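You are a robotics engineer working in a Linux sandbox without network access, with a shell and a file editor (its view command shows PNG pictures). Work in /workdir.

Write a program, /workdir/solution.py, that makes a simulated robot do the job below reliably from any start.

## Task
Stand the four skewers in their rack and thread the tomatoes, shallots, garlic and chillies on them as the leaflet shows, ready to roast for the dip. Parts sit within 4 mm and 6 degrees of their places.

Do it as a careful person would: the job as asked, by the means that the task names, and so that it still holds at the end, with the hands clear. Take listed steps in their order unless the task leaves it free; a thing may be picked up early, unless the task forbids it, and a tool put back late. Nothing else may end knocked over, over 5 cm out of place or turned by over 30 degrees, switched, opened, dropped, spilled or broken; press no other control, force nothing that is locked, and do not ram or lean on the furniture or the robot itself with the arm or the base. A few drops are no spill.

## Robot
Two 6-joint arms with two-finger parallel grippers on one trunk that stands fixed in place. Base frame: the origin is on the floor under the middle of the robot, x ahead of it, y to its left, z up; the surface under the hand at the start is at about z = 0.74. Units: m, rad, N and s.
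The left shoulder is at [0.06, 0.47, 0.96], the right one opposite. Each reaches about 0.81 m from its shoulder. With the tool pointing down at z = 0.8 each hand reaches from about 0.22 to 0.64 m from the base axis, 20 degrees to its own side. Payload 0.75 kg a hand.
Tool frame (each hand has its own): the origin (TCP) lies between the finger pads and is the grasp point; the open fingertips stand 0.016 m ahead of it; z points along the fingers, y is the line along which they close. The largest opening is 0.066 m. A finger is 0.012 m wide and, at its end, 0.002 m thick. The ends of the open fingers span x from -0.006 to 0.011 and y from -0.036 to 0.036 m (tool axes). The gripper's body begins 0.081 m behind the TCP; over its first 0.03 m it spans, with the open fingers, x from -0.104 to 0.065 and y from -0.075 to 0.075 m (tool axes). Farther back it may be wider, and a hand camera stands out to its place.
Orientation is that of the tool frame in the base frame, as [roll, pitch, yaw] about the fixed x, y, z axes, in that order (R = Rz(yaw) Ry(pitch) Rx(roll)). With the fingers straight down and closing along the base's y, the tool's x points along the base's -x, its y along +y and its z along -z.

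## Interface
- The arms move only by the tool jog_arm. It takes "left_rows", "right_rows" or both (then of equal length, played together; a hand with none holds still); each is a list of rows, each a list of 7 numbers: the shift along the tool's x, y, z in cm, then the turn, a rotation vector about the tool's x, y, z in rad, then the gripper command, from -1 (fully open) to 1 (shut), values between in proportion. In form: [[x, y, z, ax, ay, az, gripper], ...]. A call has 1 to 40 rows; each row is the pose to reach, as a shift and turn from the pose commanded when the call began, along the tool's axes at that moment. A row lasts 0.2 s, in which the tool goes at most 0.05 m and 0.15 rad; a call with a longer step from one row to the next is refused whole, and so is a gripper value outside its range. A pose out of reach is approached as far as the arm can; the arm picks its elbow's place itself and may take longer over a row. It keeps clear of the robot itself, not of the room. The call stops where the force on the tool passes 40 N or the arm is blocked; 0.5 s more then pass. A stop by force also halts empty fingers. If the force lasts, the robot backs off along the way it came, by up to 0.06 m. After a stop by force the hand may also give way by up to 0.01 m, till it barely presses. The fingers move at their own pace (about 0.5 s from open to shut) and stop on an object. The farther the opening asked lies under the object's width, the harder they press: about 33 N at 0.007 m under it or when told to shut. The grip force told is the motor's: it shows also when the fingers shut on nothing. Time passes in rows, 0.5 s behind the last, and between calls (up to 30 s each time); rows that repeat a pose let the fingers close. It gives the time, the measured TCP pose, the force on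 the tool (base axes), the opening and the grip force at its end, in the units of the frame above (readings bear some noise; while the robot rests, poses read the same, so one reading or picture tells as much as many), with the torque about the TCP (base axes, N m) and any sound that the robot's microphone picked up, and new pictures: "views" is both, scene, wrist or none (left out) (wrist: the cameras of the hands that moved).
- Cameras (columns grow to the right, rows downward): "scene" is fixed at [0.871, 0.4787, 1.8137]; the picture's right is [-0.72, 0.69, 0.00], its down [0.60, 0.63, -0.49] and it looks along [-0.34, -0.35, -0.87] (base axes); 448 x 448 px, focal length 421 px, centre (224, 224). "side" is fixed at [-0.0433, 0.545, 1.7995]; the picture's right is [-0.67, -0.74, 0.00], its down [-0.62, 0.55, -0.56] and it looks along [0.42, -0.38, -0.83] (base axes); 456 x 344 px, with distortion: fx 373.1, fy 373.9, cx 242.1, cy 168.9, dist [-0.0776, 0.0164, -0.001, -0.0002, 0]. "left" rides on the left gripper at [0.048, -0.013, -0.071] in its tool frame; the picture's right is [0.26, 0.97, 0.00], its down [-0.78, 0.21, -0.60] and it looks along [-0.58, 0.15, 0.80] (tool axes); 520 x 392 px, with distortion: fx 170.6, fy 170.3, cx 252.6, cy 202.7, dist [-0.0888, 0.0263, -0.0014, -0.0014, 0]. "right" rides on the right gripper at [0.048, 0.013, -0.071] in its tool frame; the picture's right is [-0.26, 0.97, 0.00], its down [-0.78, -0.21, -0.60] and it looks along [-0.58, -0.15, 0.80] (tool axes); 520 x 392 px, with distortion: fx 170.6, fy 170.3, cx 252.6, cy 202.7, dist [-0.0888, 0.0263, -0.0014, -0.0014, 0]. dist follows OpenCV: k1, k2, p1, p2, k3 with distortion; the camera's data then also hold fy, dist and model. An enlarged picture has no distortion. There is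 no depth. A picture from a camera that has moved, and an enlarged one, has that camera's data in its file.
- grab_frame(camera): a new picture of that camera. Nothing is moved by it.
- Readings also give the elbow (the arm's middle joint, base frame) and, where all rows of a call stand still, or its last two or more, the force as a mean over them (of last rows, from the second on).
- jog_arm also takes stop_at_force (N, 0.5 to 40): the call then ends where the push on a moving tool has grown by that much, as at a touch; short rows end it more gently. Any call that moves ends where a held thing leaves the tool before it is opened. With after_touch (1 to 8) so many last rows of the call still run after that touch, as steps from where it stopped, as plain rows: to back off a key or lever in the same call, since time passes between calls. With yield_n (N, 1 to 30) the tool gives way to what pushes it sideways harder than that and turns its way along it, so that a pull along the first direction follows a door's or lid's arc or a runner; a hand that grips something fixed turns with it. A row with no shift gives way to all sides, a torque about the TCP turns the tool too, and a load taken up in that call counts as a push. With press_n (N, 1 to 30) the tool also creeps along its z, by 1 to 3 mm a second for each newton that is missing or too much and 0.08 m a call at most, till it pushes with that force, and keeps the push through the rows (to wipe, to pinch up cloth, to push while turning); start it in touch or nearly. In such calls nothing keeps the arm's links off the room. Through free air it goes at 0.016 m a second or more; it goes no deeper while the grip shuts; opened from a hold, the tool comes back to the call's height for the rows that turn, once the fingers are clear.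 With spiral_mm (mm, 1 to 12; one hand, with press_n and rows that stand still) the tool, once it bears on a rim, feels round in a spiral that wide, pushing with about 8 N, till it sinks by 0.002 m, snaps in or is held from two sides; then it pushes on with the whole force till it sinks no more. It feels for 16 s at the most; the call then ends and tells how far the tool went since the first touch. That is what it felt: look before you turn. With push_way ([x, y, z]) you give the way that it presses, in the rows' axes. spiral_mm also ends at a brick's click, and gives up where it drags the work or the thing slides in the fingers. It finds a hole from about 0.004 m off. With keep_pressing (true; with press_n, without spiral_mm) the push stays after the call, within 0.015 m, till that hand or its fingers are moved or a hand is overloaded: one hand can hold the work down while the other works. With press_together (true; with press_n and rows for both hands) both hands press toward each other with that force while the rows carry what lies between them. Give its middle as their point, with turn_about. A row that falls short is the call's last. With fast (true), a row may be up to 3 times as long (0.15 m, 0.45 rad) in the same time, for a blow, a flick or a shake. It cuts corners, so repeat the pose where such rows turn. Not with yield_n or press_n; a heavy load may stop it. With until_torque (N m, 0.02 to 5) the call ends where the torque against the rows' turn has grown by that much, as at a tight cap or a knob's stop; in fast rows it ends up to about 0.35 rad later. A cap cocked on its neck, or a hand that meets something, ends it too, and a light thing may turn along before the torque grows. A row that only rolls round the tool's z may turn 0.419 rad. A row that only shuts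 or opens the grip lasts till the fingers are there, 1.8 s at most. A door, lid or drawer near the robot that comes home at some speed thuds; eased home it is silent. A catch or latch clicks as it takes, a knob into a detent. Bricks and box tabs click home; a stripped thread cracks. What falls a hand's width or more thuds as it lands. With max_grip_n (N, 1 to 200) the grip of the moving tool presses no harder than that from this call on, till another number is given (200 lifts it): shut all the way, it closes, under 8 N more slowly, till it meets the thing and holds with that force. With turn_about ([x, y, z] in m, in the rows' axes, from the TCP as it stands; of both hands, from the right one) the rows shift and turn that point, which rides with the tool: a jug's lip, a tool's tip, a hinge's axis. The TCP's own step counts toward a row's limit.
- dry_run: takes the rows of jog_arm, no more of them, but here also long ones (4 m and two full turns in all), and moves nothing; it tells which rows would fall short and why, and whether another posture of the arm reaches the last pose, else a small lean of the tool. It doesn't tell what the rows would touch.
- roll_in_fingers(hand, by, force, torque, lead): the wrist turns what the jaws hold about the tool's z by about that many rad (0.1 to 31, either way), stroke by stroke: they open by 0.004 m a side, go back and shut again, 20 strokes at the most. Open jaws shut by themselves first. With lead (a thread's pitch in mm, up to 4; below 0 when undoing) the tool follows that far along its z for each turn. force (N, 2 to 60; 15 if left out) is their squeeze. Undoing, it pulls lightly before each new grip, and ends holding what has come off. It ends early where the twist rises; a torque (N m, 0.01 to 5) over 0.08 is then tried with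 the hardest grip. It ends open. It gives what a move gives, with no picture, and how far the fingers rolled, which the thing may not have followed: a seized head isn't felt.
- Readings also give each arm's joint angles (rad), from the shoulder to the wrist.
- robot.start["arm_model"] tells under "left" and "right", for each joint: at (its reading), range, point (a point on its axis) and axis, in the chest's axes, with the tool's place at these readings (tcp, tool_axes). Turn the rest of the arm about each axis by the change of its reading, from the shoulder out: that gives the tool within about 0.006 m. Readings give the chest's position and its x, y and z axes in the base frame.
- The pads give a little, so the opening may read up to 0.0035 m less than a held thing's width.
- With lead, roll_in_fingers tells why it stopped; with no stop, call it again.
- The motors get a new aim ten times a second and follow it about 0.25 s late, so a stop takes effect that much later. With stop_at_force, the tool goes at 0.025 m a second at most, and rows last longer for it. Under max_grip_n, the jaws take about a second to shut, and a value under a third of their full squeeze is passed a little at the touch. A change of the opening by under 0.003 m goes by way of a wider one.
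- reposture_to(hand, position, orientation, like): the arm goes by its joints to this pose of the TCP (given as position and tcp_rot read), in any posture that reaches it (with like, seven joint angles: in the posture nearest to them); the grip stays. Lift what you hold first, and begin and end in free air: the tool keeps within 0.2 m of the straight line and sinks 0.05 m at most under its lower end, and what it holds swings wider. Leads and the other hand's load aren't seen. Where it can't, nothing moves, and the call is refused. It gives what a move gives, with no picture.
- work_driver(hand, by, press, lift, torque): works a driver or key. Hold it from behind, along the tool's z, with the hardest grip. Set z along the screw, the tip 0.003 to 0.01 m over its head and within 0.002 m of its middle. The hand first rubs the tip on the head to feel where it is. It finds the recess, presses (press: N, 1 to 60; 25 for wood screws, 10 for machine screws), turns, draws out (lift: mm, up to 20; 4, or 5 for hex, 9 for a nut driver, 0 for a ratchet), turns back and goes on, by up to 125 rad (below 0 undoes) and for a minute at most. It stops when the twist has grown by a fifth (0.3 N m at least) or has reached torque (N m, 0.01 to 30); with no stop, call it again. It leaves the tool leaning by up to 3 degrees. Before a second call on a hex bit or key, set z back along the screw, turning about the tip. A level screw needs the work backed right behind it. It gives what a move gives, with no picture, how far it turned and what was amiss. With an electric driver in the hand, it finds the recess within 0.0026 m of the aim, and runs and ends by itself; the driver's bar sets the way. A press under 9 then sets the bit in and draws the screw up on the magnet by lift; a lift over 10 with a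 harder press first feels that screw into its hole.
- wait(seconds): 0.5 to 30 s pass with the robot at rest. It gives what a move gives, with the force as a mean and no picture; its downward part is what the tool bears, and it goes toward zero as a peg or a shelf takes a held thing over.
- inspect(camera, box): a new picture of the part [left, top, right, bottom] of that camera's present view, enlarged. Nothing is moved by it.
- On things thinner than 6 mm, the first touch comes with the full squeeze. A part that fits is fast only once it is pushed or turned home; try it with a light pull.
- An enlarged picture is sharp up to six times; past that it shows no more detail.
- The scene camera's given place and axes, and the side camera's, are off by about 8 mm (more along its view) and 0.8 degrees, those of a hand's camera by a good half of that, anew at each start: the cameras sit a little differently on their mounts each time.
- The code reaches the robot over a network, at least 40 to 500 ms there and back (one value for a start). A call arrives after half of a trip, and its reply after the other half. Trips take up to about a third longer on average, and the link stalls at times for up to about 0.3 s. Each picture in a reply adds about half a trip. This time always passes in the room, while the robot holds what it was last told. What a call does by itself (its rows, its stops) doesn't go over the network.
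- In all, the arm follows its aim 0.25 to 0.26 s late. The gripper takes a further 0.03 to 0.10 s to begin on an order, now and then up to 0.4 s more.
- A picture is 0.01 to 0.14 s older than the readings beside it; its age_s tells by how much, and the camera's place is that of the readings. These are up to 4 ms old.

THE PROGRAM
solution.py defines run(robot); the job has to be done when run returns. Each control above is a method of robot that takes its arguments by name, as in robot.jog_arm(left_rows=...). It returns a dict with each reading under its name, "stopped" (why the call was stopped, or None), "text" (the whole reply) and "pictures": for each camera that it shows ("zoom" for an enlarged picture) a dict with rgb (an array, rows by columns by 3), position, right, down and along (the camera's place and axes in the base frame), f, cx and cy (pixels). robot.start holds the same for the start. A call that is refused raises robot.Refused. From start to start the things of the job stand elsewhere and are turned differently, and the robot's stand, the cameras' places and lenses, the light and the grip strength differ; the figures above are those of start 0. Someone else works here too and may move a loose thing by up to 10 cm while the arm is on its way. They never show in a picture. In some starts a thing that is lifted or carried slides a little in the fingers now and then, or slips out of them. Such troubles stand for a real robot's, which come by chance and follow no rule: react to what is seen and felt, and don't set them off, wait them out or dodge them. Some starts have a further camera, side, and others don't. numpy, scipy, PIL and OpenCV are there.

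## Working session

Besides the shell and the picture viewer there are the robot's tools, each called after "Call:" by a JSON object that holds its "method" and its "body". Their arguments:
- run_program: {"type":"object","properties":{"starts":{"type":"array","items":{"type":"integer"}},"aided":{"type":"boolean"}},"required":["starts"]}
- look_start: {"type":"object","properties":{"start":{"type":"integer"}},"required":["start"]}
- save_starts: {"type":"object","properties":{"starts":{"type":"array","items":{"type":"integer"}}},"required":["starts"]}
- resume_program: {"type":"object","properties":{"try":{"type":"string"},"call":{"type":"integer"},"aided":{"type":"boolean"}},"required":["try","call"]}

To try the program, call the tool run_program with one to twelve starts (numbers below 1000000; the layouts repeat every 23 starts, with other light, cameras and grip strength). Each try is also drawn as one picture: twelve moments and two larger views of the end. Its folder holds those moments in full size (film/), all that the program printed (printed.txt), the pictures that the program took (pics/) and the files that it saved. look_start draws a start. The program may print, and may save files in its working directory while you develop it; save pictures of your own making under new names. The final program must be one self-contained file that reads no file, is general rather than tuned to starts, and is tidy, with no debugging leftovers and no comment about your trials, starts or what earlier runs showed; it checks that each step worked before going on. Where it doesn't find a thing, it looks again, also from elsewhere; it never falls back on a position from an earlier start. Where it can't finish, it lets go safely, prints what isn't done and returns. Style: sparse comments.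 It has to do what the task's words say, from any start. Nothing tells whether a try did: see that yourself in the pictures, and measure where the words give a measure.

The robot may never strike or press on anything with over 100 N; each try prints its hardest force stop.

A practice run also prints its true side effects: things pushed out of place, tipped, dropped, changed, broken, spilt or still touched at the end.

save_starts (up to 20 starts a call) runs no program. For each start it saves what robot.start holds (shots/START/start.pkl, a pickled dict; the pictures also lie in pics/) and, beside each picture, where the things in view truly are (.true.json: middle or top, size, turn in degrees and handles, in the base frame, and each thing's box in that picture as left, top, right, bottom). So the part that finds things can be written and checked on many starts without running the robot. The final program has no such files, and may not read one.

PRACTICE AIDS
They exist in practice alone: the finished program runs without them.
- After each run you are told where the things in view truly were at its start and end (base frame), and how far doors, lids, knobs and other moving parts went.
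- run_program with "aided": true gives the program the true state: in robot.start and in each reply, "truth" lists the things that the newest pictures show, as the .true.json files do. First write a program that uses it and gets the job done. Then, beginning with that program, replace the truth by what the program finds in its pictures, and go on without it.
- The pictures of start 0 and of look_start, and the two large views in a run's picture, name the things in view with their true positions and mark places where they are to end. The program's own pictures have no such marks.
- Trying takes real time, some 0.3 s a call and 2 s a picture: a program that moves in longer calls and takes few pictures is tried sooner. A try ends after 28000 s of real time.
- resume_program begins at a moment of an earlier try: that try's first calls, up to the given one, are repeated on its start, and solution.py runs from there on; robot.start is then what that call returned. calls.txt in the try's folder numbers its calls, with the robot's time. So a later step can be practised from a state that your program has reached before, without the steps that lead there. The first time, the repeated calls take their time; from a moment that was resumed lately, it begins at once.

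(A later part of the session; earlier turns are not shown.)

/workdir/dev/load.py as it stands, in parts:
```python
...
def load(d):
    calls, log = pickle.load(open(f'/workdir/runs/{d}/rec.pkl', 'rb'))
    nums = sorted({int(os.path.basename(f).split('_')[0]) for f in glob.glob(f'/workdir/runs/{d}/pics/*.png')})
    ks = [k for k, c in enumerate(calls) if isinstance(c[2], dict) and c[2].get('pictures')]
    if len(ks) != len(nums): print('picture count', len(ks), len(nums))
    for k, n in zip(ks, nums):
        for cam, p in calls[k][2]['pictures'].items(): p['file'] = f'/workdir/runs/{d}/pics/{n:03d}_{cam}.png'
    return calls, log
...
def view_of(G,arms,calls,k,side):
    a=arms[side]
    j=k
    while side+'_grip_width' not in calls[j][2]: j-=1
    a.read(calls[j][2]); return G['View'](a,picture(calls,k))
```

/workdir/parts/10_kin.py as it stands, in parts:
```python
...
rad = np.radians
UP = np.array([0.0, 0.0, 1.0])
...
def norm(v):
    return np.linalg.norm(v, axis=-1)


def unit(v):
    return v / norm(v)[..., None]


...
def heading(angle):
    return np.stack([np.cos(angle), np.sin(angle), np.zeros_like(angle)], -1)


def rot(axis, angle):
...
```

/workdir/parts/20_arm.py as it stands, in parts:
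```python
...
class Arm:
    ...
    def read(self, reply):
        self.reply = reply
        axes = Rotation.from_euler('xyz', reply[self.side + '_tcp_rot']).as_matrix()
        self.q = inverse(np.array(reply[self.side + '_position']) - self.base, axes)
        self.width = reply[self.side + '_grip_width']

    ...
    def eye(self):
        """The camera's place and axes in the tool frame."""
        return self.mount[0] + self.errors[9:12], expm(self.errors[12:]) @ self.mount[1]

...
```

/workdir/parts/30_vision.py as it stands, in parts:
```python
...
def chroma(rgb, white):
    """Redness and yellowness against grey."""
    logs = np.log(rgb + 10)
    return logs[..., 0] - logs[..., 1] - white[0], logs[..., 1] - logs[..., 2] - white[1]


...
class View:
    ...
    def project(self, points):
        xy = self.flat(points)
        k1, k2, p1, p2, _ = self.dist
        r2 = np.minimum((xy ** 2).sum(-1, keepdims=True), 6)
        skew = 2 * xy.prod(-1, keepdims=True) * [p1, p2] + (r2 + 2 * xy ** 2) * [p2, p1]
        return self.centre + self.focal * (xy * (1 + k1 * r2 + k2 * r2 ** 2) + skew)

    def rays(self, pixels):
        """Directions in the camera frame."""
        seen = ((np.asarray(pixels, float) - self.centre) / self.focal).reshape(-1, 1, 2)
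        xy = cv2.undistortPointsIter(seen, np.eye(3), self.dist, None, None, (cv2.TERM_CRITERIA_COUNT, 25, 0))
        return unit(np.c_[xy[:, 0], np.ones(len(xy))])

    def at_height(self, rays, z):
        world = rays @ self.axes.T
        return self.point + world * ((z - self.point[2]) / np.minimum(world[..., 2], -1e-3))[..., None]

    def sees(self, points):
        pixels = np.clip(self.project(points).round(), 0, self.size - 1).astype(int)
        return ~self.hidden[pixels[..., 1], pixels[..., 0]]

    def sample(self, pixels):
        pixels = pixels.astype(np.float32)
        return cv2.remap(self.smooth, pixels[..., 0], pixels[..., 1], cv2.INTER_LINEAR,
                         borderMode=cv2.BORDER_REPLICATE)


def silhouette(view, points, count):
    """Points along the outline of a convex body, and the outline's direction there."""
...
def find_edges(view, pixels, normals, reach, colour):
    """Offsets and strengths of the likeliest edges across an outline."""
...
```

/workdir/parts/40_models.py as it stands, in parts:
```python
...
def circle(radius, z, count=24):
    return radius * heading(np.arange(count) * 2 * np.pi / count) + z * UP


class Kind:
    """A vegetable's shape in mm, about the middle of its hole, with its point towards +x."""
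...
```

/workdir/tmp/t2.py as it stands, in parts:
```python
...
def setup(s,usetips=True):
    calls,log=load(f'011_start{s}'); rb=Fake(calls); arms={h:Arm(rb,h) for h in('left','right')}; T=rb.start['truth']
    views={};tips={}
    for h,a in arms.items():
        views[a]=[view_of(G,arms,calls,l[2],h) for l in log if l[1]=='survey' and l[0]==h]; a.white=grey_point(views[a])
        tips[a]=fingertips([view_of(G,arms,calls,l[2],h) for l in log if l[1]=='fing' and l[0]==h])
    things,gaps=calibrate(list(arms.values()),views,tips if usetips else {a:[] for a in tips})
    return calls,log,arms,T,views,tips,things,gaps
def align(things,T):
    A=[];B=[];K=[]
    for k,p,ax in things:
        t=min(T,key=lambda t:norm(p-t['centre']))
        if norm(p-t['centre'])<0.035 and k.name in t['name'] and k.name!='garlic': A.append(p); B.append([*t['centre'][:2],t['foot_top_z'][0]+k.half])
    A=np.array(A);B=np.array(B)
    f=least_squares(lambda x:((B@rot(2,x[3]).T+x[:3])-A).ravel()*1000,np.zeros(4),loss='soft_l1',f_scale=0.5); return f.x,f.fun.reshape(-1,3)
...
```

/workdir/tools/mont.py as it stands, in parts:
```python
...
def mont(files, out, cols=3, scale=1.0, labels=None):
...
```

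```bash
cd /workdir; sed -i 's/^FINGERTIP = .*/FINGERTIP = np.array([0.009, 0.0, 0.0146])/' parts/20_arm.py
cat > tmp/shape.py <<'E'
import sys; sys.argv=sys.argv[:2]; which=sys.argv[1]; sys.argv=sys.argv[:1]
exec(open('tmp/t2.py').read().split("if __name__")[0])
kind={k.name:k for k in KINDS}[which]; tag={'tomato':'small tomato','garlic':'garlic clove'}.get(which,which)
items=[]
for s in (0,2,3,5,8,12,14,18):
    calls,log,arms,T,views,tips,things,gaps=setup(s); x,_=align(things,T)
    ls=[l for l in log if l[1]==tag]; groups=[]
    for l in ls:
        if not groups or l[2]-groups[-1][-1][2]>2: groups.append([])
        groups[-1].append(l)
    for g in groups:
        vs=[view_of(G,arms,calls,l[2],l[0]) for l in g]
        P=vs[0].at_height(vs[0].rays([[260,196]])[0],0.75); k,p,ax=min([t for t in things if t[0] is kind],key=lambda t:norm(t[1]-P))
        if which!='chilli':
            t=min(T,key=lambda t:norm(p-t['centre']))
            if t['tilt']>1 or (s==3 and which=='shallot'): continue
            ax=rot(2,rad(t['yaw'])+x[3])
        else:
            vote=0
            for v in vs:
                a,b=chroma(v.sample(v.project(p+np.array([1,-1])[:,None,None]*(ax[:,0]*0.033+np.random.default_rng(0).normal(size=(200,3))*0.004))),v.arm.white); vote+=(a[1]<-0.2).sum()-(a[0]<-0.2).sum()
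            if vote<0: ax=ax@rot(2,np.pi)
        items.append([s,vs,p,ax])
print(len(items))
N={'tomato':1,'shallot':1,'garlic':22,'chilli':22}[which]
a0,b0,h0={'tomato':(20,20,16.5),'shallot':(15.5,14,13.5),'garlic':(16,10,8.5),'chilli':(29,7.5,7)}[which]
ts=np.linspace(-1,1,9 if N>1 else 11)*np.pi/2; zf=np.sin(ts)
out0=(circle(1,0,N)[:,:2]*[a0,b0]).ravel() if N>1 else np.array([a0,b0])
x0=np.r_[out0,np.maximum(np.cos(ts),0.3),h0]; mouth=np.array([4.6,h0-0.3])
def build(x):
    o=x[:len(out0)].reshape(-1,2) if N>1 else circle(1,0,24)[:,:2]*x[:2]
    return Kind(which,kind.colour,kind.period,kind.patch,kind.slender,o,np.c_[zf*x[-1],x[len(out0):-1]],mouth)
def planes(v,part,p,ax,rng):
    pts,along=silhouette(v,p+part.points@ax.T,100); keep=v.sees(pts); pts,along=pts[keep],along[keep]
    if len(pts)<10: return None
    px=v.project(pts); flow=np.stack([v.project(pts+1e-5*e)-px for e in np.eye(3)],-1)/1e-5
    tg=np.einsum('kij,kj->ki',flow,along); nr=unit(tg[:,::-1]*[1,-1]); push=np.einsum('ki,kij->kj',nr,flow); pixel=1/norm(push)
    off,st=find_edges(v,px,nr,int(rng/pixel.mean())+1,part.colour); g=st[:,0]>0.3; n=unit(push)
    return (n@ax)[g],((((pts-p)*n).sum(1)+off[:,0]*pixel)*1000)[g]
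x=x0.copy()
for it,rng in enumerate((0.005,0.004,0.003,0.002,0.0015,0.001,0.001,0.0008)):
    K=build(x); Ns=[];Hs=[];Nm=[];Hm=[];sc=[]
    for item in items:
        s,vs,p,ax=item
        f=fit(vs,[K.body]+[K.mouth]*(it>1),p,ax,[0.002]*3+[0.003,0.003,0.06 if which=='chilli' else 0.002]); item[2:]=f.point,f.axes; sc.append(f.score)
        for v in vs:
            p2=f.point
            if it>1: d=fit([v],[K.body,K.mouth],f.point,f.axes,[0.0005]*3+[1e-4]*3,2).point-f.point; los=unit(f.point-v.point); p2=f.point+d-los*(d@los)
            r=planes(v,K.body,p2,f.axes,rng)
            if r: Ns.append(r[0]); Hs.append(r[1])
            r=planes(v,K.mouth,p2,f.axes,rng*0.6)
            if r: Nm.append(r[0]); Hm.append(r[1])
    Ns,Hs,Nm,Hm=map(np.concatenate,(Ns,Hs,Nm,Hm)); sub=np.random.default_rng(it).permutation(len(Ns))[:3000]; Ns,Hs=Ns[sub],Hs[sub]
    m=least_squares(lambda m:m[0]*norm(Nm[:,:2])+Nm@m[1:]-Hm,[mouth[0],0,0,mouth[1]],loss='cauchy',f_scale=0.3).x
    mouth=m[[0,3]]; Hs=Hs-Ns[:,:2]@m[1:3]
    for item in items: item[2]=item[2]+item[3][:,:2]@m[1:3]/1000
    def res(x):
        r=(Ns@build(x).points.T*1000).max(1)-Hs; reg=[(x[len(out0)+len(ts)//2]-1)*100,*(np.diff(x[len(out0):-1],2)*2)]
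        if N>1: o=x[:2*N].reshape(-1,2); reg+=list(((np.roll(o,1,0)+np.roll(o,-1,0)-2*o)*0.12).ravel())
        return np.r_[r,reg]
    f=least_squares(res,x,loss='soft_l1',f_scale=0.2,max_nfev=12,diff_step=1e-3); x=f.x
    print(it,'score %.2f min %.2f'%(np.mean(sc),min(sc)),'res',np.round(np.percentile(np.abs(f.fun[:len(Ns)]),[50,90]),2),'mouth',np.round(m,2),'size',np.round(np.ptp(build(x).points,axis=0)*1000,1))
K=build(x); print(np.round(x[:len(out0)],1).tolist()); print(np.round(np.c_[zf*x[-1],x[len(out0):-1]],2).ravel().tolist(),np.round(mouth,1))
pickle.dump((x,len(out0),zf,mouth),open(f'tmp/shape_{which}.pkl','wb'))
ims=[]
for s,vs,p,ax in items[::max(1,len(items)//3)][:3]:
    for v in vs[:8:2]:
        im=v.rgb[...,::-1].copy(); c=v.project(p).astype(int); c=np.clip(c,[130,130],[390,262]); im=cv2.resize(im[c[1]-130:c[1]+130,c[0]-130:c[0]+130],None,fx=1.5,fy=1.5)
        for part in (K.body,K.mouth):
            for u in v.project(silhouette(v,p+part.points@ax.T,part.count)[0]): cv2.circle(im,tuple(((u-c+130.5)*1.5-0.5).round().astype(int).tolist()),1,(0,255,0),-1)
        ims.append(im)
mont(ims,f'tmp/s_{which}.png',4,1.0,['']*20)
E
export OMP_NUM_THREADS=1; (python3 tmp/shape.py garlic > tmp/g.txt 2>&1; python3 tmp/shape.py tomato >> tmp/g.txt 2>&1) & (python3 tmp/shape.py chilli; python3 tmp/shape.py shallot) 2>&1 | tail -30; wait; cat tmp/g.txt
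```

```text
14
0 score 0.38 min 0.31 res [0.81 3.32] mouth [ 5.75  0.19 -0.32  6.47] size [56.9 15.4 14.2]
1 score 0.41 min 0.34 res [0.62 2.05] mouth [ 6.42 -0.08 -0.62  6.23] size [53.5 16.1 15. ]
2 score 0.46 min 0.40 res [0.39 1.54] mouth [ 6.94 -0.22 -0.23  5.56] size [53.5 16.2 15.4]
3 score 0.51 min 0.44 res [0.25 1.08] mouth [ 7.15 -0.01 -0.1   5.12] size [53.4 15.7 17.6]
4 score 0.53 min 0.47 res [0.23 0.93] mouth [ 7.2   0.   -0.02  5.01] size [54.1 16.  17.2]
5 score 0.56 min 0.48 res [0.17 0.66] mouth [7.21 0.06 0.03 4.9 ] size [54.6 16.1 17.4]
6 score 0.58 min 0.48 res [0.17 0.57] mouth [7.21 0.1  0.02 4.81] size [54.9 16.1 16.8]
7 score 0.59 min 0.47 res [0.16 0.51] mouth [7.17 0.11 0.   4.74] size [54.6 16.1 16.6]
[29.6, 1.9, 31.6, 3.6, 30.3, 4.5, 20.8, 6.6, 11.0, 8.3, 2.2, 8.3, -5.6, 8.2, -12.7, 7.8, -19.2, 7.2, -24.1, 6.2, -25.2, 3.6, -25.6, 1.6, -24.5, 0.4, -22.7, -1.3, -17.6, -4.2, -11.8, -6.4, -4.2, -8.1, 3.0, -8.6, 9.4, -8.1, 15.0, -6.5, 20.8, -3.6, 26.0, -0.6]
[-8.28, 0.83, -7.65, 0.86, -5.86, 0.92, -3.17, 0.95, 0.0, 0.95, 3.17, 0.85, 5.86, 0.7, 7.65, 0.41, 8.28, 0.12] [7.2 4.7]
7
0 score 0.67 min 0.64 res [0.25 0.92] mouth [ 4.75 -0.04  0.07 12.65] size [30.9 27.8 26. ]
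1 score 0.70 min 0.66 res [0.25 0.93] mouth [ 4.75 -0.04  0.08 12.7 ] size [30.9 27.9 24.4]
2 score 0.75 min 0.70 res [0.11 0.7 ] mouth [ 4.76 -0.04  0.03 12.73] size [30.9 27.9 24.4]
3 score 0.75 min 0.70 res [0.11 0.8 ] mouth [ 4.77 -0.03  0.02 12.81] size [30.9 27.9 24.8]
4 score 0.75 min 0.71 res [0.1  0.66] mouth [ 4.77 -0.03  0.02 12.87] size [30.9 27.9 25.1]
5 score 0.76 min 0.71 res [0.09 0.32] mouth [ 4.77 -0.02  0.01 12.92] size [30.9 27.9 25.4]
6 score 0.75 min 0.70 res [0.09 0.25] mouth [ 4.77 -0.02  0.   12.98] size [30.9 27.9 25. ]
7 score 0.76 min 0.70 res [0.08 0.22] mouth [ 4.77 -0.02  0.   13.03] size [30.9 28.  23.8]
[15.5, 14.0]
[-11.91, 0.34, -11.33, 0.54, -9.64, 0.73, -7.0, 0.89, -3.68, 0.98, 0.0, 1.0, 3.68, 0.96, 7.0, 0.87, 9.64, 0.75, 11.33, 0.62, 11.91, 0.5] [ 4.8 13. ]
8
0 score 0.48 min 0.41 res [0.57 1.43] mouth [ 4.19  1.1  -0.81  7.38] size [31.6 19.9 19.1]
1 score 0.69 min 0.62 res [0.28 0.81] mouth [ 4.46 -0.12  0.2   6.77] size [32.9 20.2 18. ]
2 score 0.74 min 0.72 res [0.15 0.6 ] mouth [ 4.55  0.02 -0.07  6.69] size [33.3 20.2 17.7]
3 score 0.77 min 0.70 res [0.13 0.57] mouth [ 4.61  0.04 -0.09  6.64] size [33.4 20.2 17.4]
4 score 0.78 min 0.70 res [0.13 0.53] mouth [ 4.65  0.   -0.08  6.62] size [33.7 20.2 17.4]
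5 score 0.78 min 0.67 res [0.13 0.5 ] mouth [ 4.68  0.   -0.05  6.6 ] size [33.7 20.2 17.3]
6 score 0.78 min 0.68 res [0.13 0.51] mouth [ 4.68  0.   -0.02  6.6 ] size [33.7 20.3 17.3]
7 score 0.78 min 0.67 res [0.12 0.46] mouth [ 4.69 -0.   -0.02  6.6 ] size [33.7 20.2 17.3]
[15.4, 1.6, 17.1, 4.2, 14.8, 5.6, 10.3, 7.5, 6.3, 9.4, 2.2, 10.3, -2.4, 10.0, -7.7, 10.0, -12.5, 9.2, -15.9, 7.5, -17.4, 4.6, -16.5, 0.3, -14.8, -2.5, -12.1, -5.6, -9.5, -7.5, -6.4, -9.2, -2.5, -10.2, 1.7, -10.4, 5.3, -9.2, 8.9, -6.3, 11.8, -3.4, 13.4, -1.6]
[-8.63, 0.76, -7.98, 0.79, -6.11, 0.91, -3.3, 0.98, 0.0, 0.97, 3.3, 0.88, 6.11, 0.71, 7.98, 0.48, 8.63, 0.24] [4.7 6.6]
8
0 score 0.66 min 0.58 res [0.28 0.87] mouth [ 4.63 -0.08  0.02 14.54] size [39.8 39.8 32.3]
1 score 0.69 min 0.60 res [0.26 0.82] mouth [ 4.67 -0.07  0.02 14.62] size [39.8 39.8 32. ]
2 score 0.74 min 0.65 res [0.16 0.68] mouth [ 4.71 -0.02  0.01 14.7 ] size [39.9 39.8 32.5]
3 score 0.74 min 0.66 res [0.15 0.61] mouth [ 4.72 -0.02  0.   14.78] size [39.9 39.8 32.8]
4 score 0.74 min 0.67 res [0.15 0.5 ] mouth [ 4.72 -0.01  0.   14.83] size [39.9 39.9 33.1]
5 score 0.74 min 0.67 res [0.14 0.33] mouth [ 4.73 -0.01 -0.   14.89] size [39.9 39.9 33.3]
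6 score 0.75 min 0.69 res [0.14 0.31] mouth [ 4.73 -0.01 -0.   14.93] size [39.9 39.9 33.3]
7 score 0.75 min 0.69 res [0.14 0.3 ] mouth [ 4.73 -0.01 -0.   14.97] size [39.9 39.9 33.2]
[19.9, 19.9]
[-16.59, 0.55, -15.78, 0.66, -13.42, 0.78, -9.75, 0.9, -5.13, 0.99, 0.0, 1.0, 5.13, 0.95, 9.75, 0.83, 13.42, 0.66, 15.78, 0.48, 16.59, 0.31] [ 4.7 15. ]
```

```bash
cd /workdir; python3 -c "
import sys; sys.path.insert(0,'tools'); from mont import mont
import cv2,numpy as np
cv2.imwrite('tmp/a.png',np.vstack([cv2.imread('tmp/s_%s.png'%k)[:390*n] for k,n in (('chilli',2),('garlic',1),('shallot',1))]))
import pickle
st=pickle.load(open('shots/3/start.pkl','rb'))
import json
T=json.load(open('shots/3/pics/000_scene.true.json'))
T=T if isinstance(T,list) else list(T.values())[0]
for t in T[::3]: print(t)
"
```

```text
Traceback (most recent call last):
  File "<string>", line 10, in <module>
    for t in T[::3]: print(t)
             ~^^^^^
TypeError: 'float' object is not subscriptable
```

View /workdir/tmp/a.png

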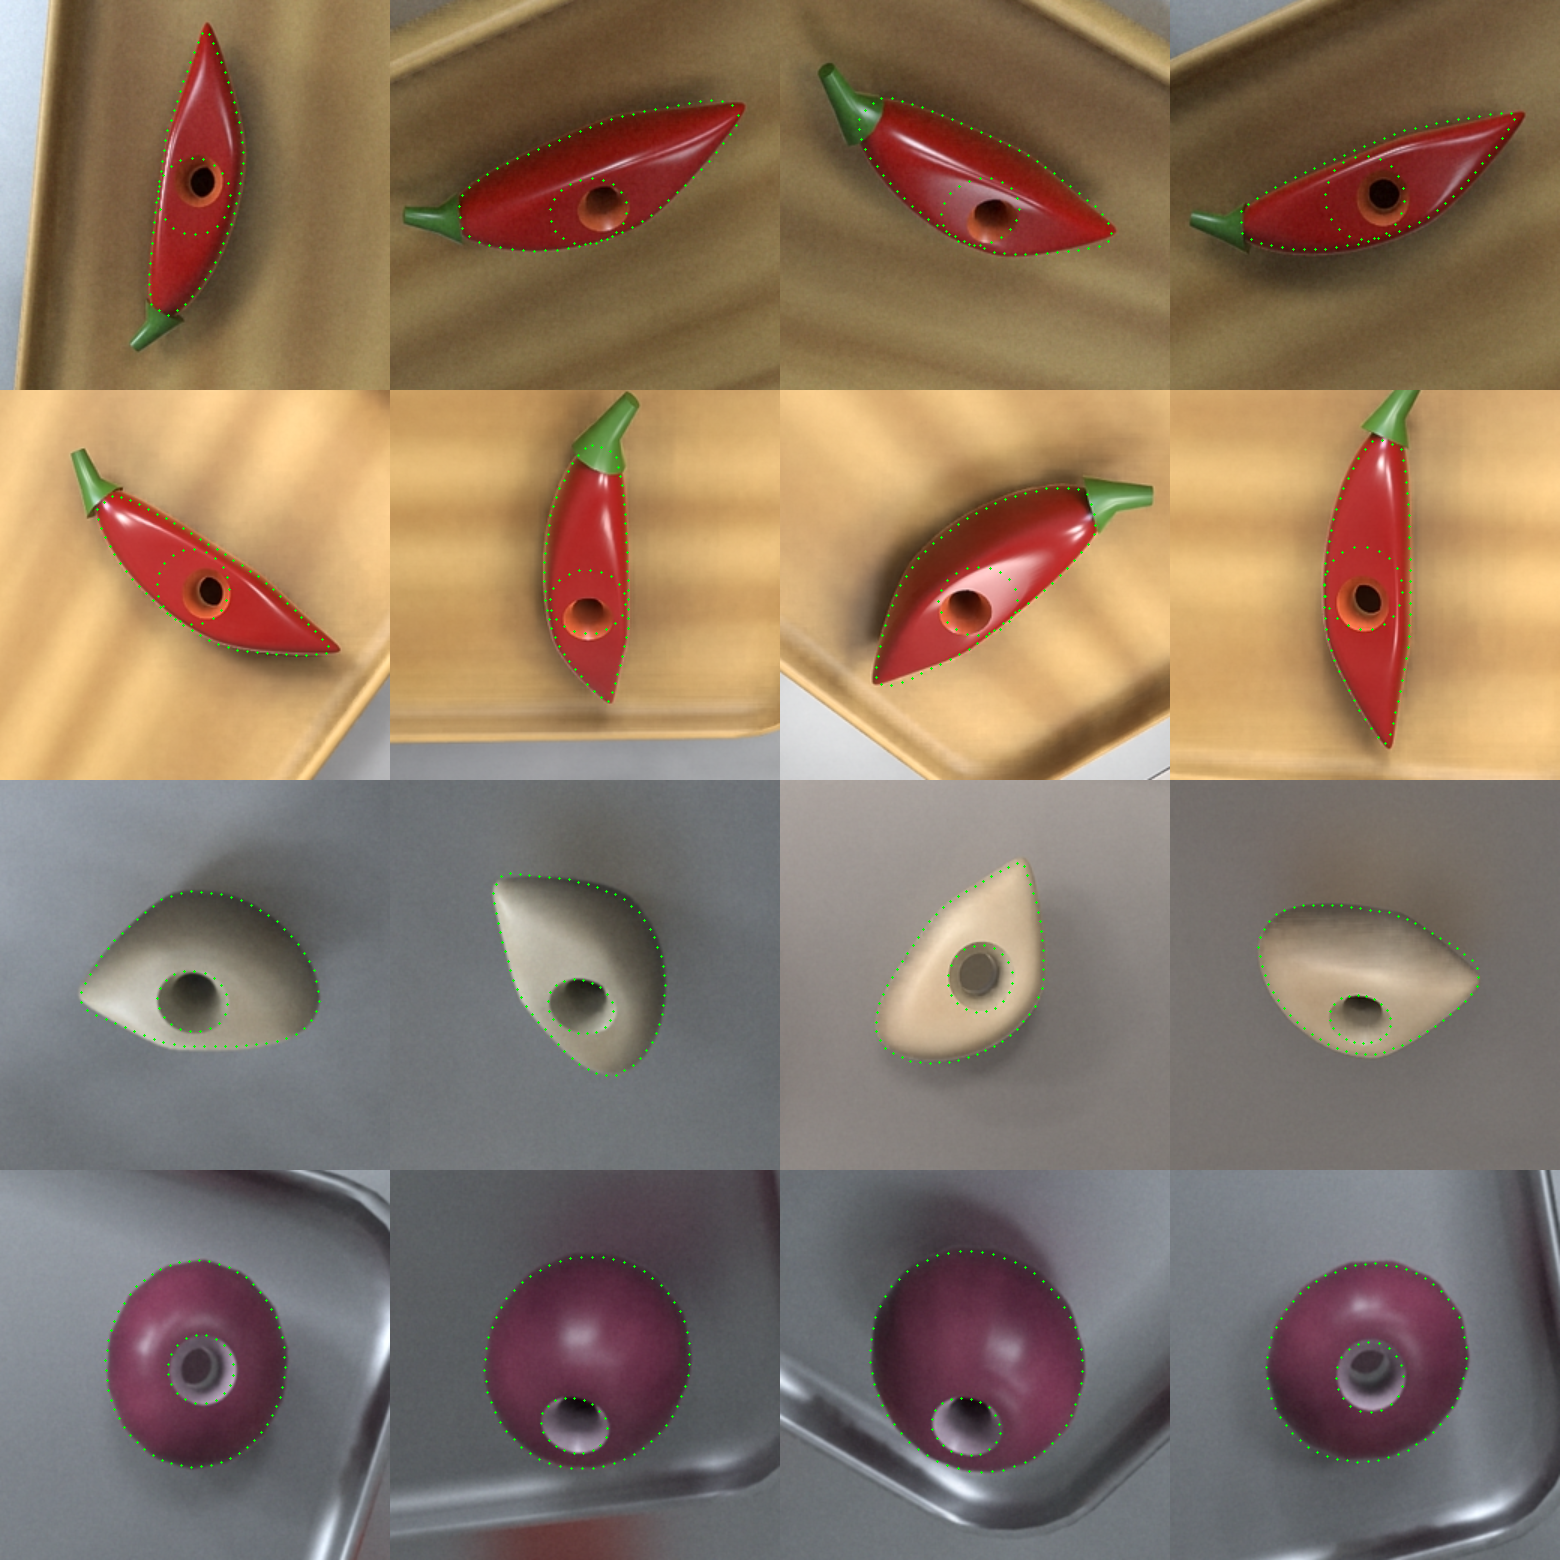

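```bash
cd /workdir
cat > parts/40_models.py <<'E'


TABLE = 0.740
PLATE = 0.005


def circle(radius, z, count=24):
    return radius * heading(np.arange(count) * 2 * np.pi / count) + z * UP


def squared(values, power):
    return np.sign(values) * np.abs(values) ** power


def globe(a, b, c, power):
    levels = np.linspace(-np.pi / 2, np.pi / 2, 13)[1:-1]
    return np.concatenate([circle(np.cos(t) ** power, squared(np.sin(t), power), 28) * [a, b, c] for t in levels])


def loft(xs, ys, widths, heights, power):
    ring = squared(circle(1, 0, 20)[:, [2, 0, 1]], power)
    return np.concatenate([ring * [0, w, h] + [x, y, 0] for x, y, w, h in zip(xs, ys, widths, heights)])


class Kind:
    """A vegetable. Its points are in mm from the middle of its hole; period is that of its heading."""

    def __init__(self, name, colour, period, patch, slender, half, mouth, points):
        self.name, self.colour, self.period = name, colour, period
        self.patch, self.slender = patch, slender
        self.points, self.half = points / 1000, half / 1000
        self.reach = norm(self.points[:, :2]).max()
        self.body = Part(self.points, colour, 60)
        self.mouth = Part(circle(0.0047, mouth / 1000), None, 20)


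E
cat > parts/41_shapes.py <<'E'
_t=np.linspace(-1,1,11)*1.5
TOMATO = Kind('tomato', is_red, 0, (14.5, 22.5), (1, 1.3), 16.5, 15, globe(20,20,16.5,0.9))
SHALLOT = Kind('shallot', is_purple, np.pi, (9, 16), (1, 1.5), 13.5, 13, globe(15.5,14,13.5,0.95))
GARLIC = Kind('garlic', is_cream, 2 * np.pi, (7.5, 13.5), (1, 2.1), 8.5, 8, loft(16.5*np.sin(_t),4*np.sin(_t)**2,10*np.cos(_t),8.5*np.cos(_t),1))
CHILLI = Kind('chilli', is_red, 2 * np.pi, (8, 15.5), (1.45, 4.6), 7, 6.8, loft(28*np.sin(_t),0.5+3*np.sin(_t)**2,7.7*np.cos(_t)**1.5,7*np.cos(_t),0.9))
KINDS = TOMATO, SHALLOT, GARLIC, CHILLI
E
python3 - <<'E'
s=open('tmp/shape.py').read()
a=s.index("N={'tomato'"); b=s.index("def planes")
s=s[:a]+'''ts=np.sin(np.linspace(-1,1,12)*1.35); ts/=ts[-1]; M=12; mouth=np.array([4.7,kind.mouth.points[0,2]*1000])
if which in('tomato','shallot'): x0=np.array([*np.abs(kind.points).max(0)*1000,0.9]); pts=lambda x:globe(*x)
else:
    a0,b0,h0,c0={'garlic':(17,10,8.5,4),'chilli':(28,7.7,7,3.5)}[which]; e=np.sqrt(1.03-ts**2)
    x0=np.r_[-a0,a0,c0*ts**2,b0*e,h0*e,0.95]; xs=lambda x:x[0]+(ts+1)/2*(x[1]-x[0]); pts=lambda x:loft(xs(x),*x[2:-1].reshape(3,M),x[-1])
def build(x): return Kind(which,kind.colour,kind.period,kind.patch,kind.slender,kind.half*1000,mouth[1],pts(x))
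'''+s[b:]
a=s.index("    m=least_squares(lambda m"); b=s.index("    f=least_squares(res")
s=s[:a]+'''    m=least_squares(lambda m:4.7*norm(Nm[:,:2])+Nm@m-Hm,[0,0,mouth[1]],loss='cauchy',f_scale=0.3).x
    mouth[1]=m[2]; Hs=Hs-Ns[:,:2]@m[:2]
    for item in items: item[2]=item[2]+item[3][:,:2]@m[:2]/1000
    def res(x):
        r=(Ns@build(x).points.T*1000).max(1)-Hs; reg=[]
        if len(x)>4: o=x[2:-1].reshape(3,M); reg=np.r_[(np.diff(np.diff(o)/np.diff(xs(x)))*1.0).ravel(),np.minimum(o[1:]-0.3,0).ravel()*20]
        return np.r_[r,reg]
'''+s[b:]
a=s.index("K=build(x); print("); b=s.index("ims=[]")
s=s[:a]+'''K=build(x)
print(which,'mouth',mouth, 'z',np.round(sorted(i[2][2]*1000-740 for i in items),1))
if len(x)>4: print(np.round(xs(x),1).tolist(),*np.round(x[2:-1].reshape(3,M),1).tolist(),round(x[-1],2),sep=',\\n')
else: print(np.round(x,2))
'''+s[b:]
s=s.replace("print(it,'score","if it in(1,4,9): print(it,'score").replace("0.001,0.001,0.0008)","0.001,0.001,0.001,0.001,0.0008)")
open('tmp/shape.py','w').write(s)
E
export OMP_NUM_THREADS=1; (python3 tmp/shape.py garlic > tmp/g.txt 2>&1; python3 tmp/shape.py tomato >> tmp/g.txt 2>&1) & (python3 tmp/shape.py chilli; python3 tmp/shape.py shallot) 2>&1 | tail -30; wait; cat tmp/g.txt; python3 -c "
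import cv2,numpy as np
cv2.imwrite('tmp/a.png',np.vstack([cv2.imread('tmp/s_%s.png'%k)[390:390*n] for k,n in (('chilli',2),('garlic',2))]))
import pickle,sys
sys.path.insert(0,'dev'); from load import *
for t in load('011_start3')[0][0][2]['truth'][::3]: print(t)"
```

```text
14
1 score 0.53 min 0.42 res [0.43 1.71] mouth [-0.15 -0.03  6.19] size [54.  15.5 16.1]
4 score 0.63 min 0.50 res [0.19 1.05] mouth [0.02 0.02 6.34] size [55.  15.4 16.1]
9 score 0.67 min 0.51 res [0.12 0.54] mouth [ 0.   -0.    6.63] size [55.6 15.6 16.2]
chilli mouth [4.7    6.6291] z [ 5.8  7.3  7.8  8.   9.8 10.3 10.8 12.  12.  12.2 12.5 13.6 14.1 14.3]
[-27.3, -25.0, -21.1, -15.9, -9.8, -3.0, 4.0, 10.8, 16.9, 22.1, 26.0, 28.3],
[2.2, 2.5, 1.5, 0.8, -0.4, -0.8, 0.1, 0.7, 1.6, 2.8, 3.8, 4.6],
[1.5, 3.9, 5.2, 6.4, 6.8, 7.0, 7.7, 6.6, 4.6, 3.0, 1.6, 0.6],
[2.7, 3.4, 4.8, 6.0, 6.7, 7.4, 8.1, 6.3, 4.3, 2.3, 0.8, 0.3],
0.44
7
1 score 0.70 min 0.67 res [0.25 1.  ] mouth [-0.05  0.08 13.24] size [30.8 27.8 29.2]
4 score 0.75 min 0.71 res [0.1  0.36] mouth [-0.03  0.02 13.38] size [30.9 27.9 29.6]
9 score 0.75 min 0.70 res [0.08 0.21] mouth [-0.03  0.   13.49] size [30.9 28.  29.5]
shallot mouth [ 4.7    13.4903] z [12.1 14.2 15.7 17.4 18.6 19.6 20.1]
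[15.46 13.98 15.26  1.  ]
8
1 score 0.72 min 0.64 res [0.28 0.79] mouth [-0.45 -0.14  7.78] size [33.1 19.9 19. ]
4 score 0.79 min 0.68 res [0.11 0.49] mouth [-0.02 -0.04  7.94] size [33.4 20.  19.7]
9 score 0.81 min 0.70 res [0.09 0.3 ] mouth [-0.01 -0.01  8.29] size [33.3 20.1 20.8]
garlic mouth [4.7    8.2857] z [ 6.7  7.7  9.4 10.2 10.2 10.6 12.9 15.9]
[-16.6, -15.2, -12.8, -9.7, -6.0, -2.0, 2.2, 6.3, 9.9, 13.0, 15.4, 16.8],
[3.9, 3.1, 2.3, 1.3, 0.4, 0.1, -0.2, 0.5, 1.3, 2.0, 3.1, 3.9],
[2.2, 4.3, 6.5, 8.2, 9.3, 10.1, 9.7, 8.8, 6.2, 3.8, 1.9, 0.8],
[2.5, 4.8, 6.6, 8.5, 9.7, 10.3, 10.4, 8.8, 6.7, 4.3, 2.3, 1.0],
0.82
8
1 score 0.67 min 0.55 res [0.28 0.85] mouth [-0.07  0.03 15.26] size [39.7 39.7 32.9]
4 score 0.72 min 0.62 res [0.16 0.51] mouth [-0.01  0.   15.56] size [39.9 39.8 35.2]
9 score 0.74 min 0.66 res [0.14 0.3 ] mouth [-0.   -0.   15.97] size [39.9 40.  36.3]
tomato mouth [ 4.7    15.9703] z [16.2 16.5 17.9 19.3 21.3 23.2 23.4 24.4]
[19.97 19.98 18.76  0.98]
{'name': 'skewer rack', 'centre': [0.507, 0.032, 0.756], 'size': [0.29, 0.09, 0.032], 'yaw': -90.0, 'tilt': 0, 'foot_top_z': [0.74, 0.772]}
{'name': 'skewer', 'centre': [0.513, -0.341, 0.826], 'size': [0.024, 0.024, 0.162], 'yaw': -93.0, 'tilt': 0, 'foot_top_z': [0.745, 0.907]}
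{'name': 'small tomato', 'centre': [0.335, 0.344, 0.761], 'size': [0.04, 0.04, 0.033], 'yaw': 33.0, 'tilt': 0, 'foot_top_z': [0.745, 0.778]}
{'name': 'shallot', 'centre': [0.429, 0.182, 0.753], 'size': [0.031, 0.028, 0.027], 'yaw': -94.0, 'tilt': 0, 'foot_top_z': [0.74, 0.767]}
{'name': 'shallot', 'centre': [0.613, 0.068, 0.753], 'size': [0.031, 0.028, 0.027], 'yaw': 122.0, 'tilt': 0, 'foot_top_z': [0.74, 0.767]}
{'name': 'garlic clove', 'centre': [0.416, 0.562, 0.748], 'size': [0.034, 0.02, 0.017], 'yaw': 82.0, 'tilt': 0, 'foot_top_z': [0.74, 0.757]}
```

View /workdir/tmp/a.png

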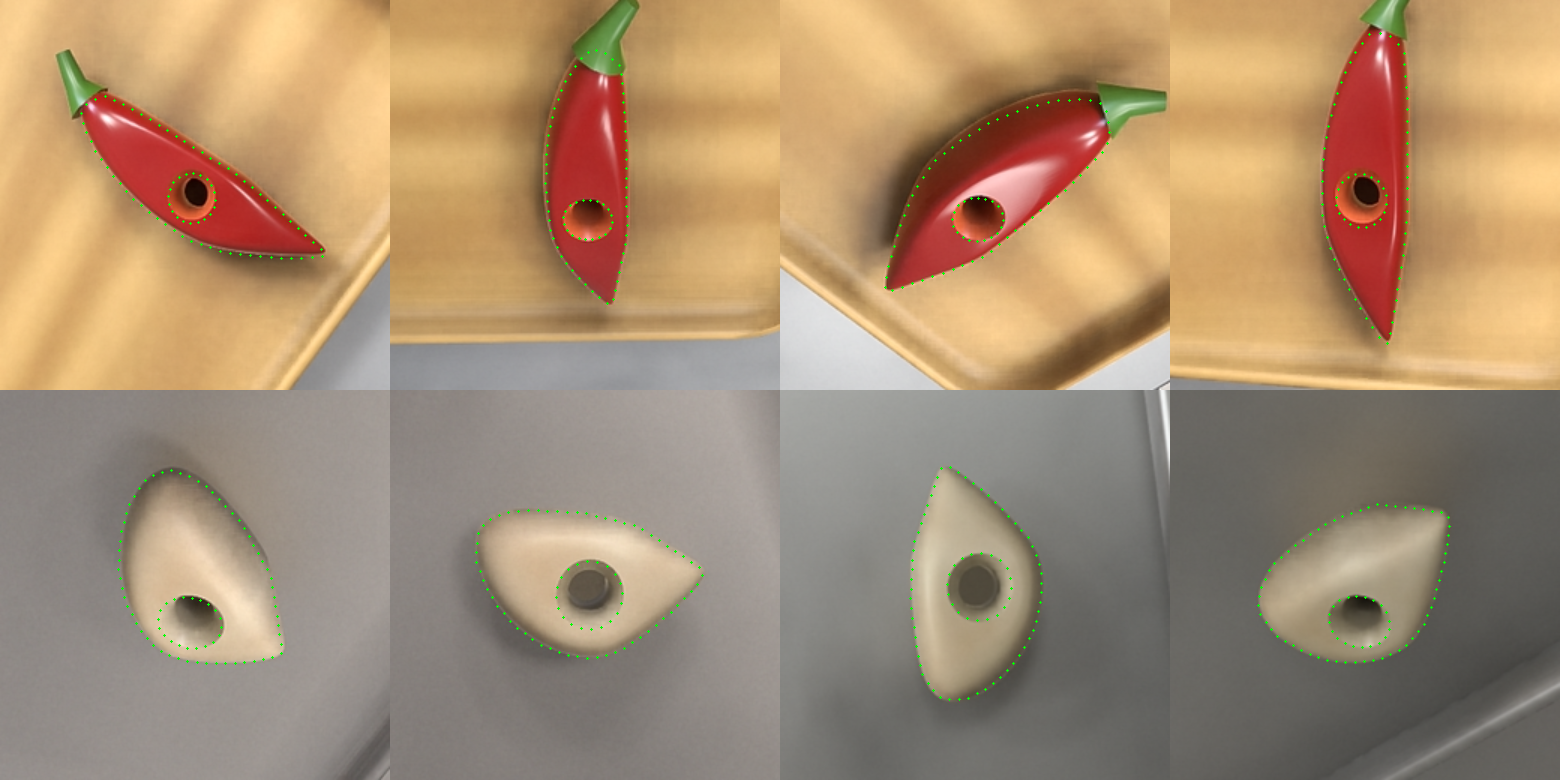

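```bash
cd /workdir
python3 - <<'E'
s=open('parts/40_models.py').read()
a=s.index("def squared"); b=s.index("class Kind")
s=s[:a]+'''def globe(a, b, c, half):
    levels = np.linspace(-1, 1, 11) * np.arcsin(min(half / c, 1))
    return np.concatenate([circle(np.cos(t), np.sin(t), 28) * [a, b, c] for t in levels])


def loft(xs, ys, widths, heights, half):
    ring = circle(1, 0, 20)[:, [2, 0, 1]]
    points = np.concatenate([ring * [0, w, h] + [x, y, 0] for x, y, w, h in zip(xs, ys, widths, heights)])
    return np.c_[points[:, :2], np.clip(points[:, 2], -half, half)]


'''+s[b:]
s=s.replace("slender, half, mouth, points","slender, points").replace("self.points, self.half = points / 1000, half / 1000","self.points = points / 1000\n        self.half = self.points[:, 2].max()").replace("mouth / 1000","self.half")
open('parts/40_models.py','w').write(s)
open('parts/41_shapes.py','w').write('''TOMATO = Kind('tomato', is_red, 0, (14.5, 22.5), (1, 1.3), globe(20, 20, 18.7, 16.5))
SHALLOT = Kind('shallot', is_purple, np.pi, (9, 16), (1, 1.5), globe(15.5, 14, 15.2, 13.5))
GARLIC = Kind('garlic', is_cream, 2 * np.pi, (7.5, 13.5), (1, 2.1), loft([-16.6, -15.2, -12.8, -9.7, -6.0, -2.0, 2.2, 6.3, 9.9, 13.0, 15.4, 16.8],
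[3.9, 3.1, 2.3, 1.3, 0.4, 0.1, -0.2, 0.5, 1.3, 2.0, 3.1, 3.9],
[2.2, 4.3, 6.5, 8.2, 9.3, 10.1, 9.7, 8.8, 6.2, 3.8, 1.9, 0.8],
[2.5, 4.8, 6.6, 8.5, 9.7, 10.3, 10.4, 8.8, 6.7, 4.3, 2.3, 1.0], 8.5))
CHILLI = Kind('chilli', is_red, 2 * np.pi, (8, 15.5), (1.45, 4.6), loft([-27.3, -25.0, -21.1, -15.9, -9.8, -3.0, 4.0, 10.8, 16.9, 22.1, 26.0, 28.3],
[2.2, 2.5, 1.5, 0.8, -0.4, -0.8, 0.1, 0.7, 1.6, 2.8, 3.8, 4.6],
[1.5, 3.9, 5.2, 6.4, 6.8, 7.0, 7.7, 6.6, 4.6, 3.0, 1.6, 0.6],
[2.7, 3.4, 4.8, 6.0, 6.7, 7.4, 8.1, 6.3, 4.3, 2.3, 0.8, 0.3], 7))
KINDS = TOMATO, SHALLOT, GARLIC, CHILLI
''')
s=open('tmp/shape.py').read()
s=s.replace("x0=np.array([*np.abs(kind.points).max(0)*1000,0.9]); pts=lambda x:globe(*x)","x0=np.abs(kind.points).max(0)*[1000,1000,1130]; pts=lambda x:globe(*x,kind.half*1000)")
s=s.replace("b0*e,h0*e,0.95]","b0*e,h0*e*1.25,h0]").replace("x[2:-1].reshape(3,M),x[-1])\n","x[2:-1].reshape(3,M),mouth[1])\n").replace("kind.half*1000,mouth[1],pts(x))","pts(x))")
s=s.replace("mouth[1]=m[2]; Hs=Hs-Ns[:,:2]@m[:2]","mouth[1]=m[2] if which=='chilli' else mouth[1]; Hs=Hs-Ns[:,:2]@m[:2]").replace("np.minimum(o[1:]-0.3,0).ravel()*20]","np.minimum(o[1:]-0.3,0).ravel()*20,(o[2]-o[1])*0.3]")
open('tmp/shape.py','w').write(s)
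E
export OMP_NUM_THREADS=1; (python3 tmp/shape.py garlic > tmp/g.txt 2>&1; python3 tmp/shape.py tomato >> tmp/g.txt 2>&1) & (python3 tmp/shape.py chilli; python3 tmp/shape.py shallot) 2>&1 | tail -30; wait; cat tmp/g.txt; cp tmp/s_chilli.png tmp/a.png
```

```text
14
1 score 0.52 min 0.40 res [0.42 1.7 ] mouth [ 0.08 -0.13  6.32] size [54.5 15.9 12.6]
4 score 0.62 min 0.54 res [0.17 1.2 ] mouth [ 0.04 -0.    6.32] size [55.6 15.9 12.6]
9 score 0.63 min 0.55 res [0.11 0.64] mouth [-0.01  0.02  6.43] size [55.3 15.9 12.9]
chilli mouth [4.7    6.4294] z [ 5.7  7.4  7.9  8.3 10.2 10.4 11.2 11.7 11.7 12.5 13.3 13.7 14.2 14.6]
[-27.1, -24.7, -20.9, -15.7, -9.6, -2.9, 4.0, 10.8, 16.9, 22.0, 25.9, 28.2],
[2.5, 2.4, 1.5, 0.8, 0.2, -0.1, 0.1, 0.7, 1.6, 2.9, 3.9, 4.3],
[2.3, 4.0, 5.6, 6.6, 7.4, 7.9, 7.9, 6.8, 4.7, 2.9, 1.5, 0.7],
[3.0, 4.5, 6.3, 8.4, 10.3, 13.0, 15.2, 9.2, 5.3, 2.7, 1.1, 0.3],
-74.44
7
1 score 0.71 min 0.66 res [0.25 1.11] mouth [-0.03  0.07 13.53] size [30.8 27.8 27. ]
4 score 0.76 min 0.69 res [0.09 0.28] mouth [-0.03  0.03 13.47] size [30.8 27.9 27. ]
9 score 0.75 min 0.69 res [0.08 0.2 ] mouth [-0.03  0.01 13.51] size [30.9 27.9 27. ]
shallot mouth [ 4.7 13.5] z [12.2 14.  16.1 17.7 18.5 19.8 20.2]
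[15.44 13.97 15.29]
8
1 score 0.72 min 0.67 res [0.29 0.78] mouth [-0.3  -0.11  7.99] size [33. 20. 17.]
4 score 0.81 min 0.72 res [0.09 0.37] mouth [-0.02 -0.02  8.49] size [33.3 20.1 17. ]
9 score 0.82 min 0.71 res [0.08 0.27] mouth [-0.   -0.01  8.53] size [33.4 20.2 17. ]
garlic mouth [4.7 8.5] z [ 6.3  7.6  9.5  9.9 10.1 10.5 12.3 15.4]
[-16.7, -15.3, -12.9, -9.8, -6.1, -2.1, 2.1, 6.2, 9.9, 13.0, 15.3, 16.7],
[3.9, 3.3, 2.3, 1.4, 0.4, 0.1, -0.2, 0.5, 1.0, 2.0, 3.1, 3.8],
[2.0, 4.4, 6.6, 8.3, 9.3, 10.1, 9.8, 8.9, 6.1, 4.0, 2.2, 0.9],
[2.4, 5.1, 7.5, 9.8, 11.4, 12.5, 12.8, 10.4, 7.3, 4.8, 2.7, 1.2],
121.25
8
1 score 0.69 min 0.59 res [0.27 0.83] mouth [-0.07  0.04 15.85] size [39.8 39.9 33. ]
4 score 0.74 min 0.68 res [0.15 0.33] mouth [-0.03  0.   16.4 ] size [39.9 40.  33. ]
9 score 0.73 min 0.68 res [0.14 0.3 ] mouth [-0.02 -0.   16.44] size [40. 40. 33.]
tomato mouth [ 4.7 16.5] z [15.6 16.3 17.5 18.6 20.4 22.9 23.2 24.2]
[20.01 19.98 19.72]
```

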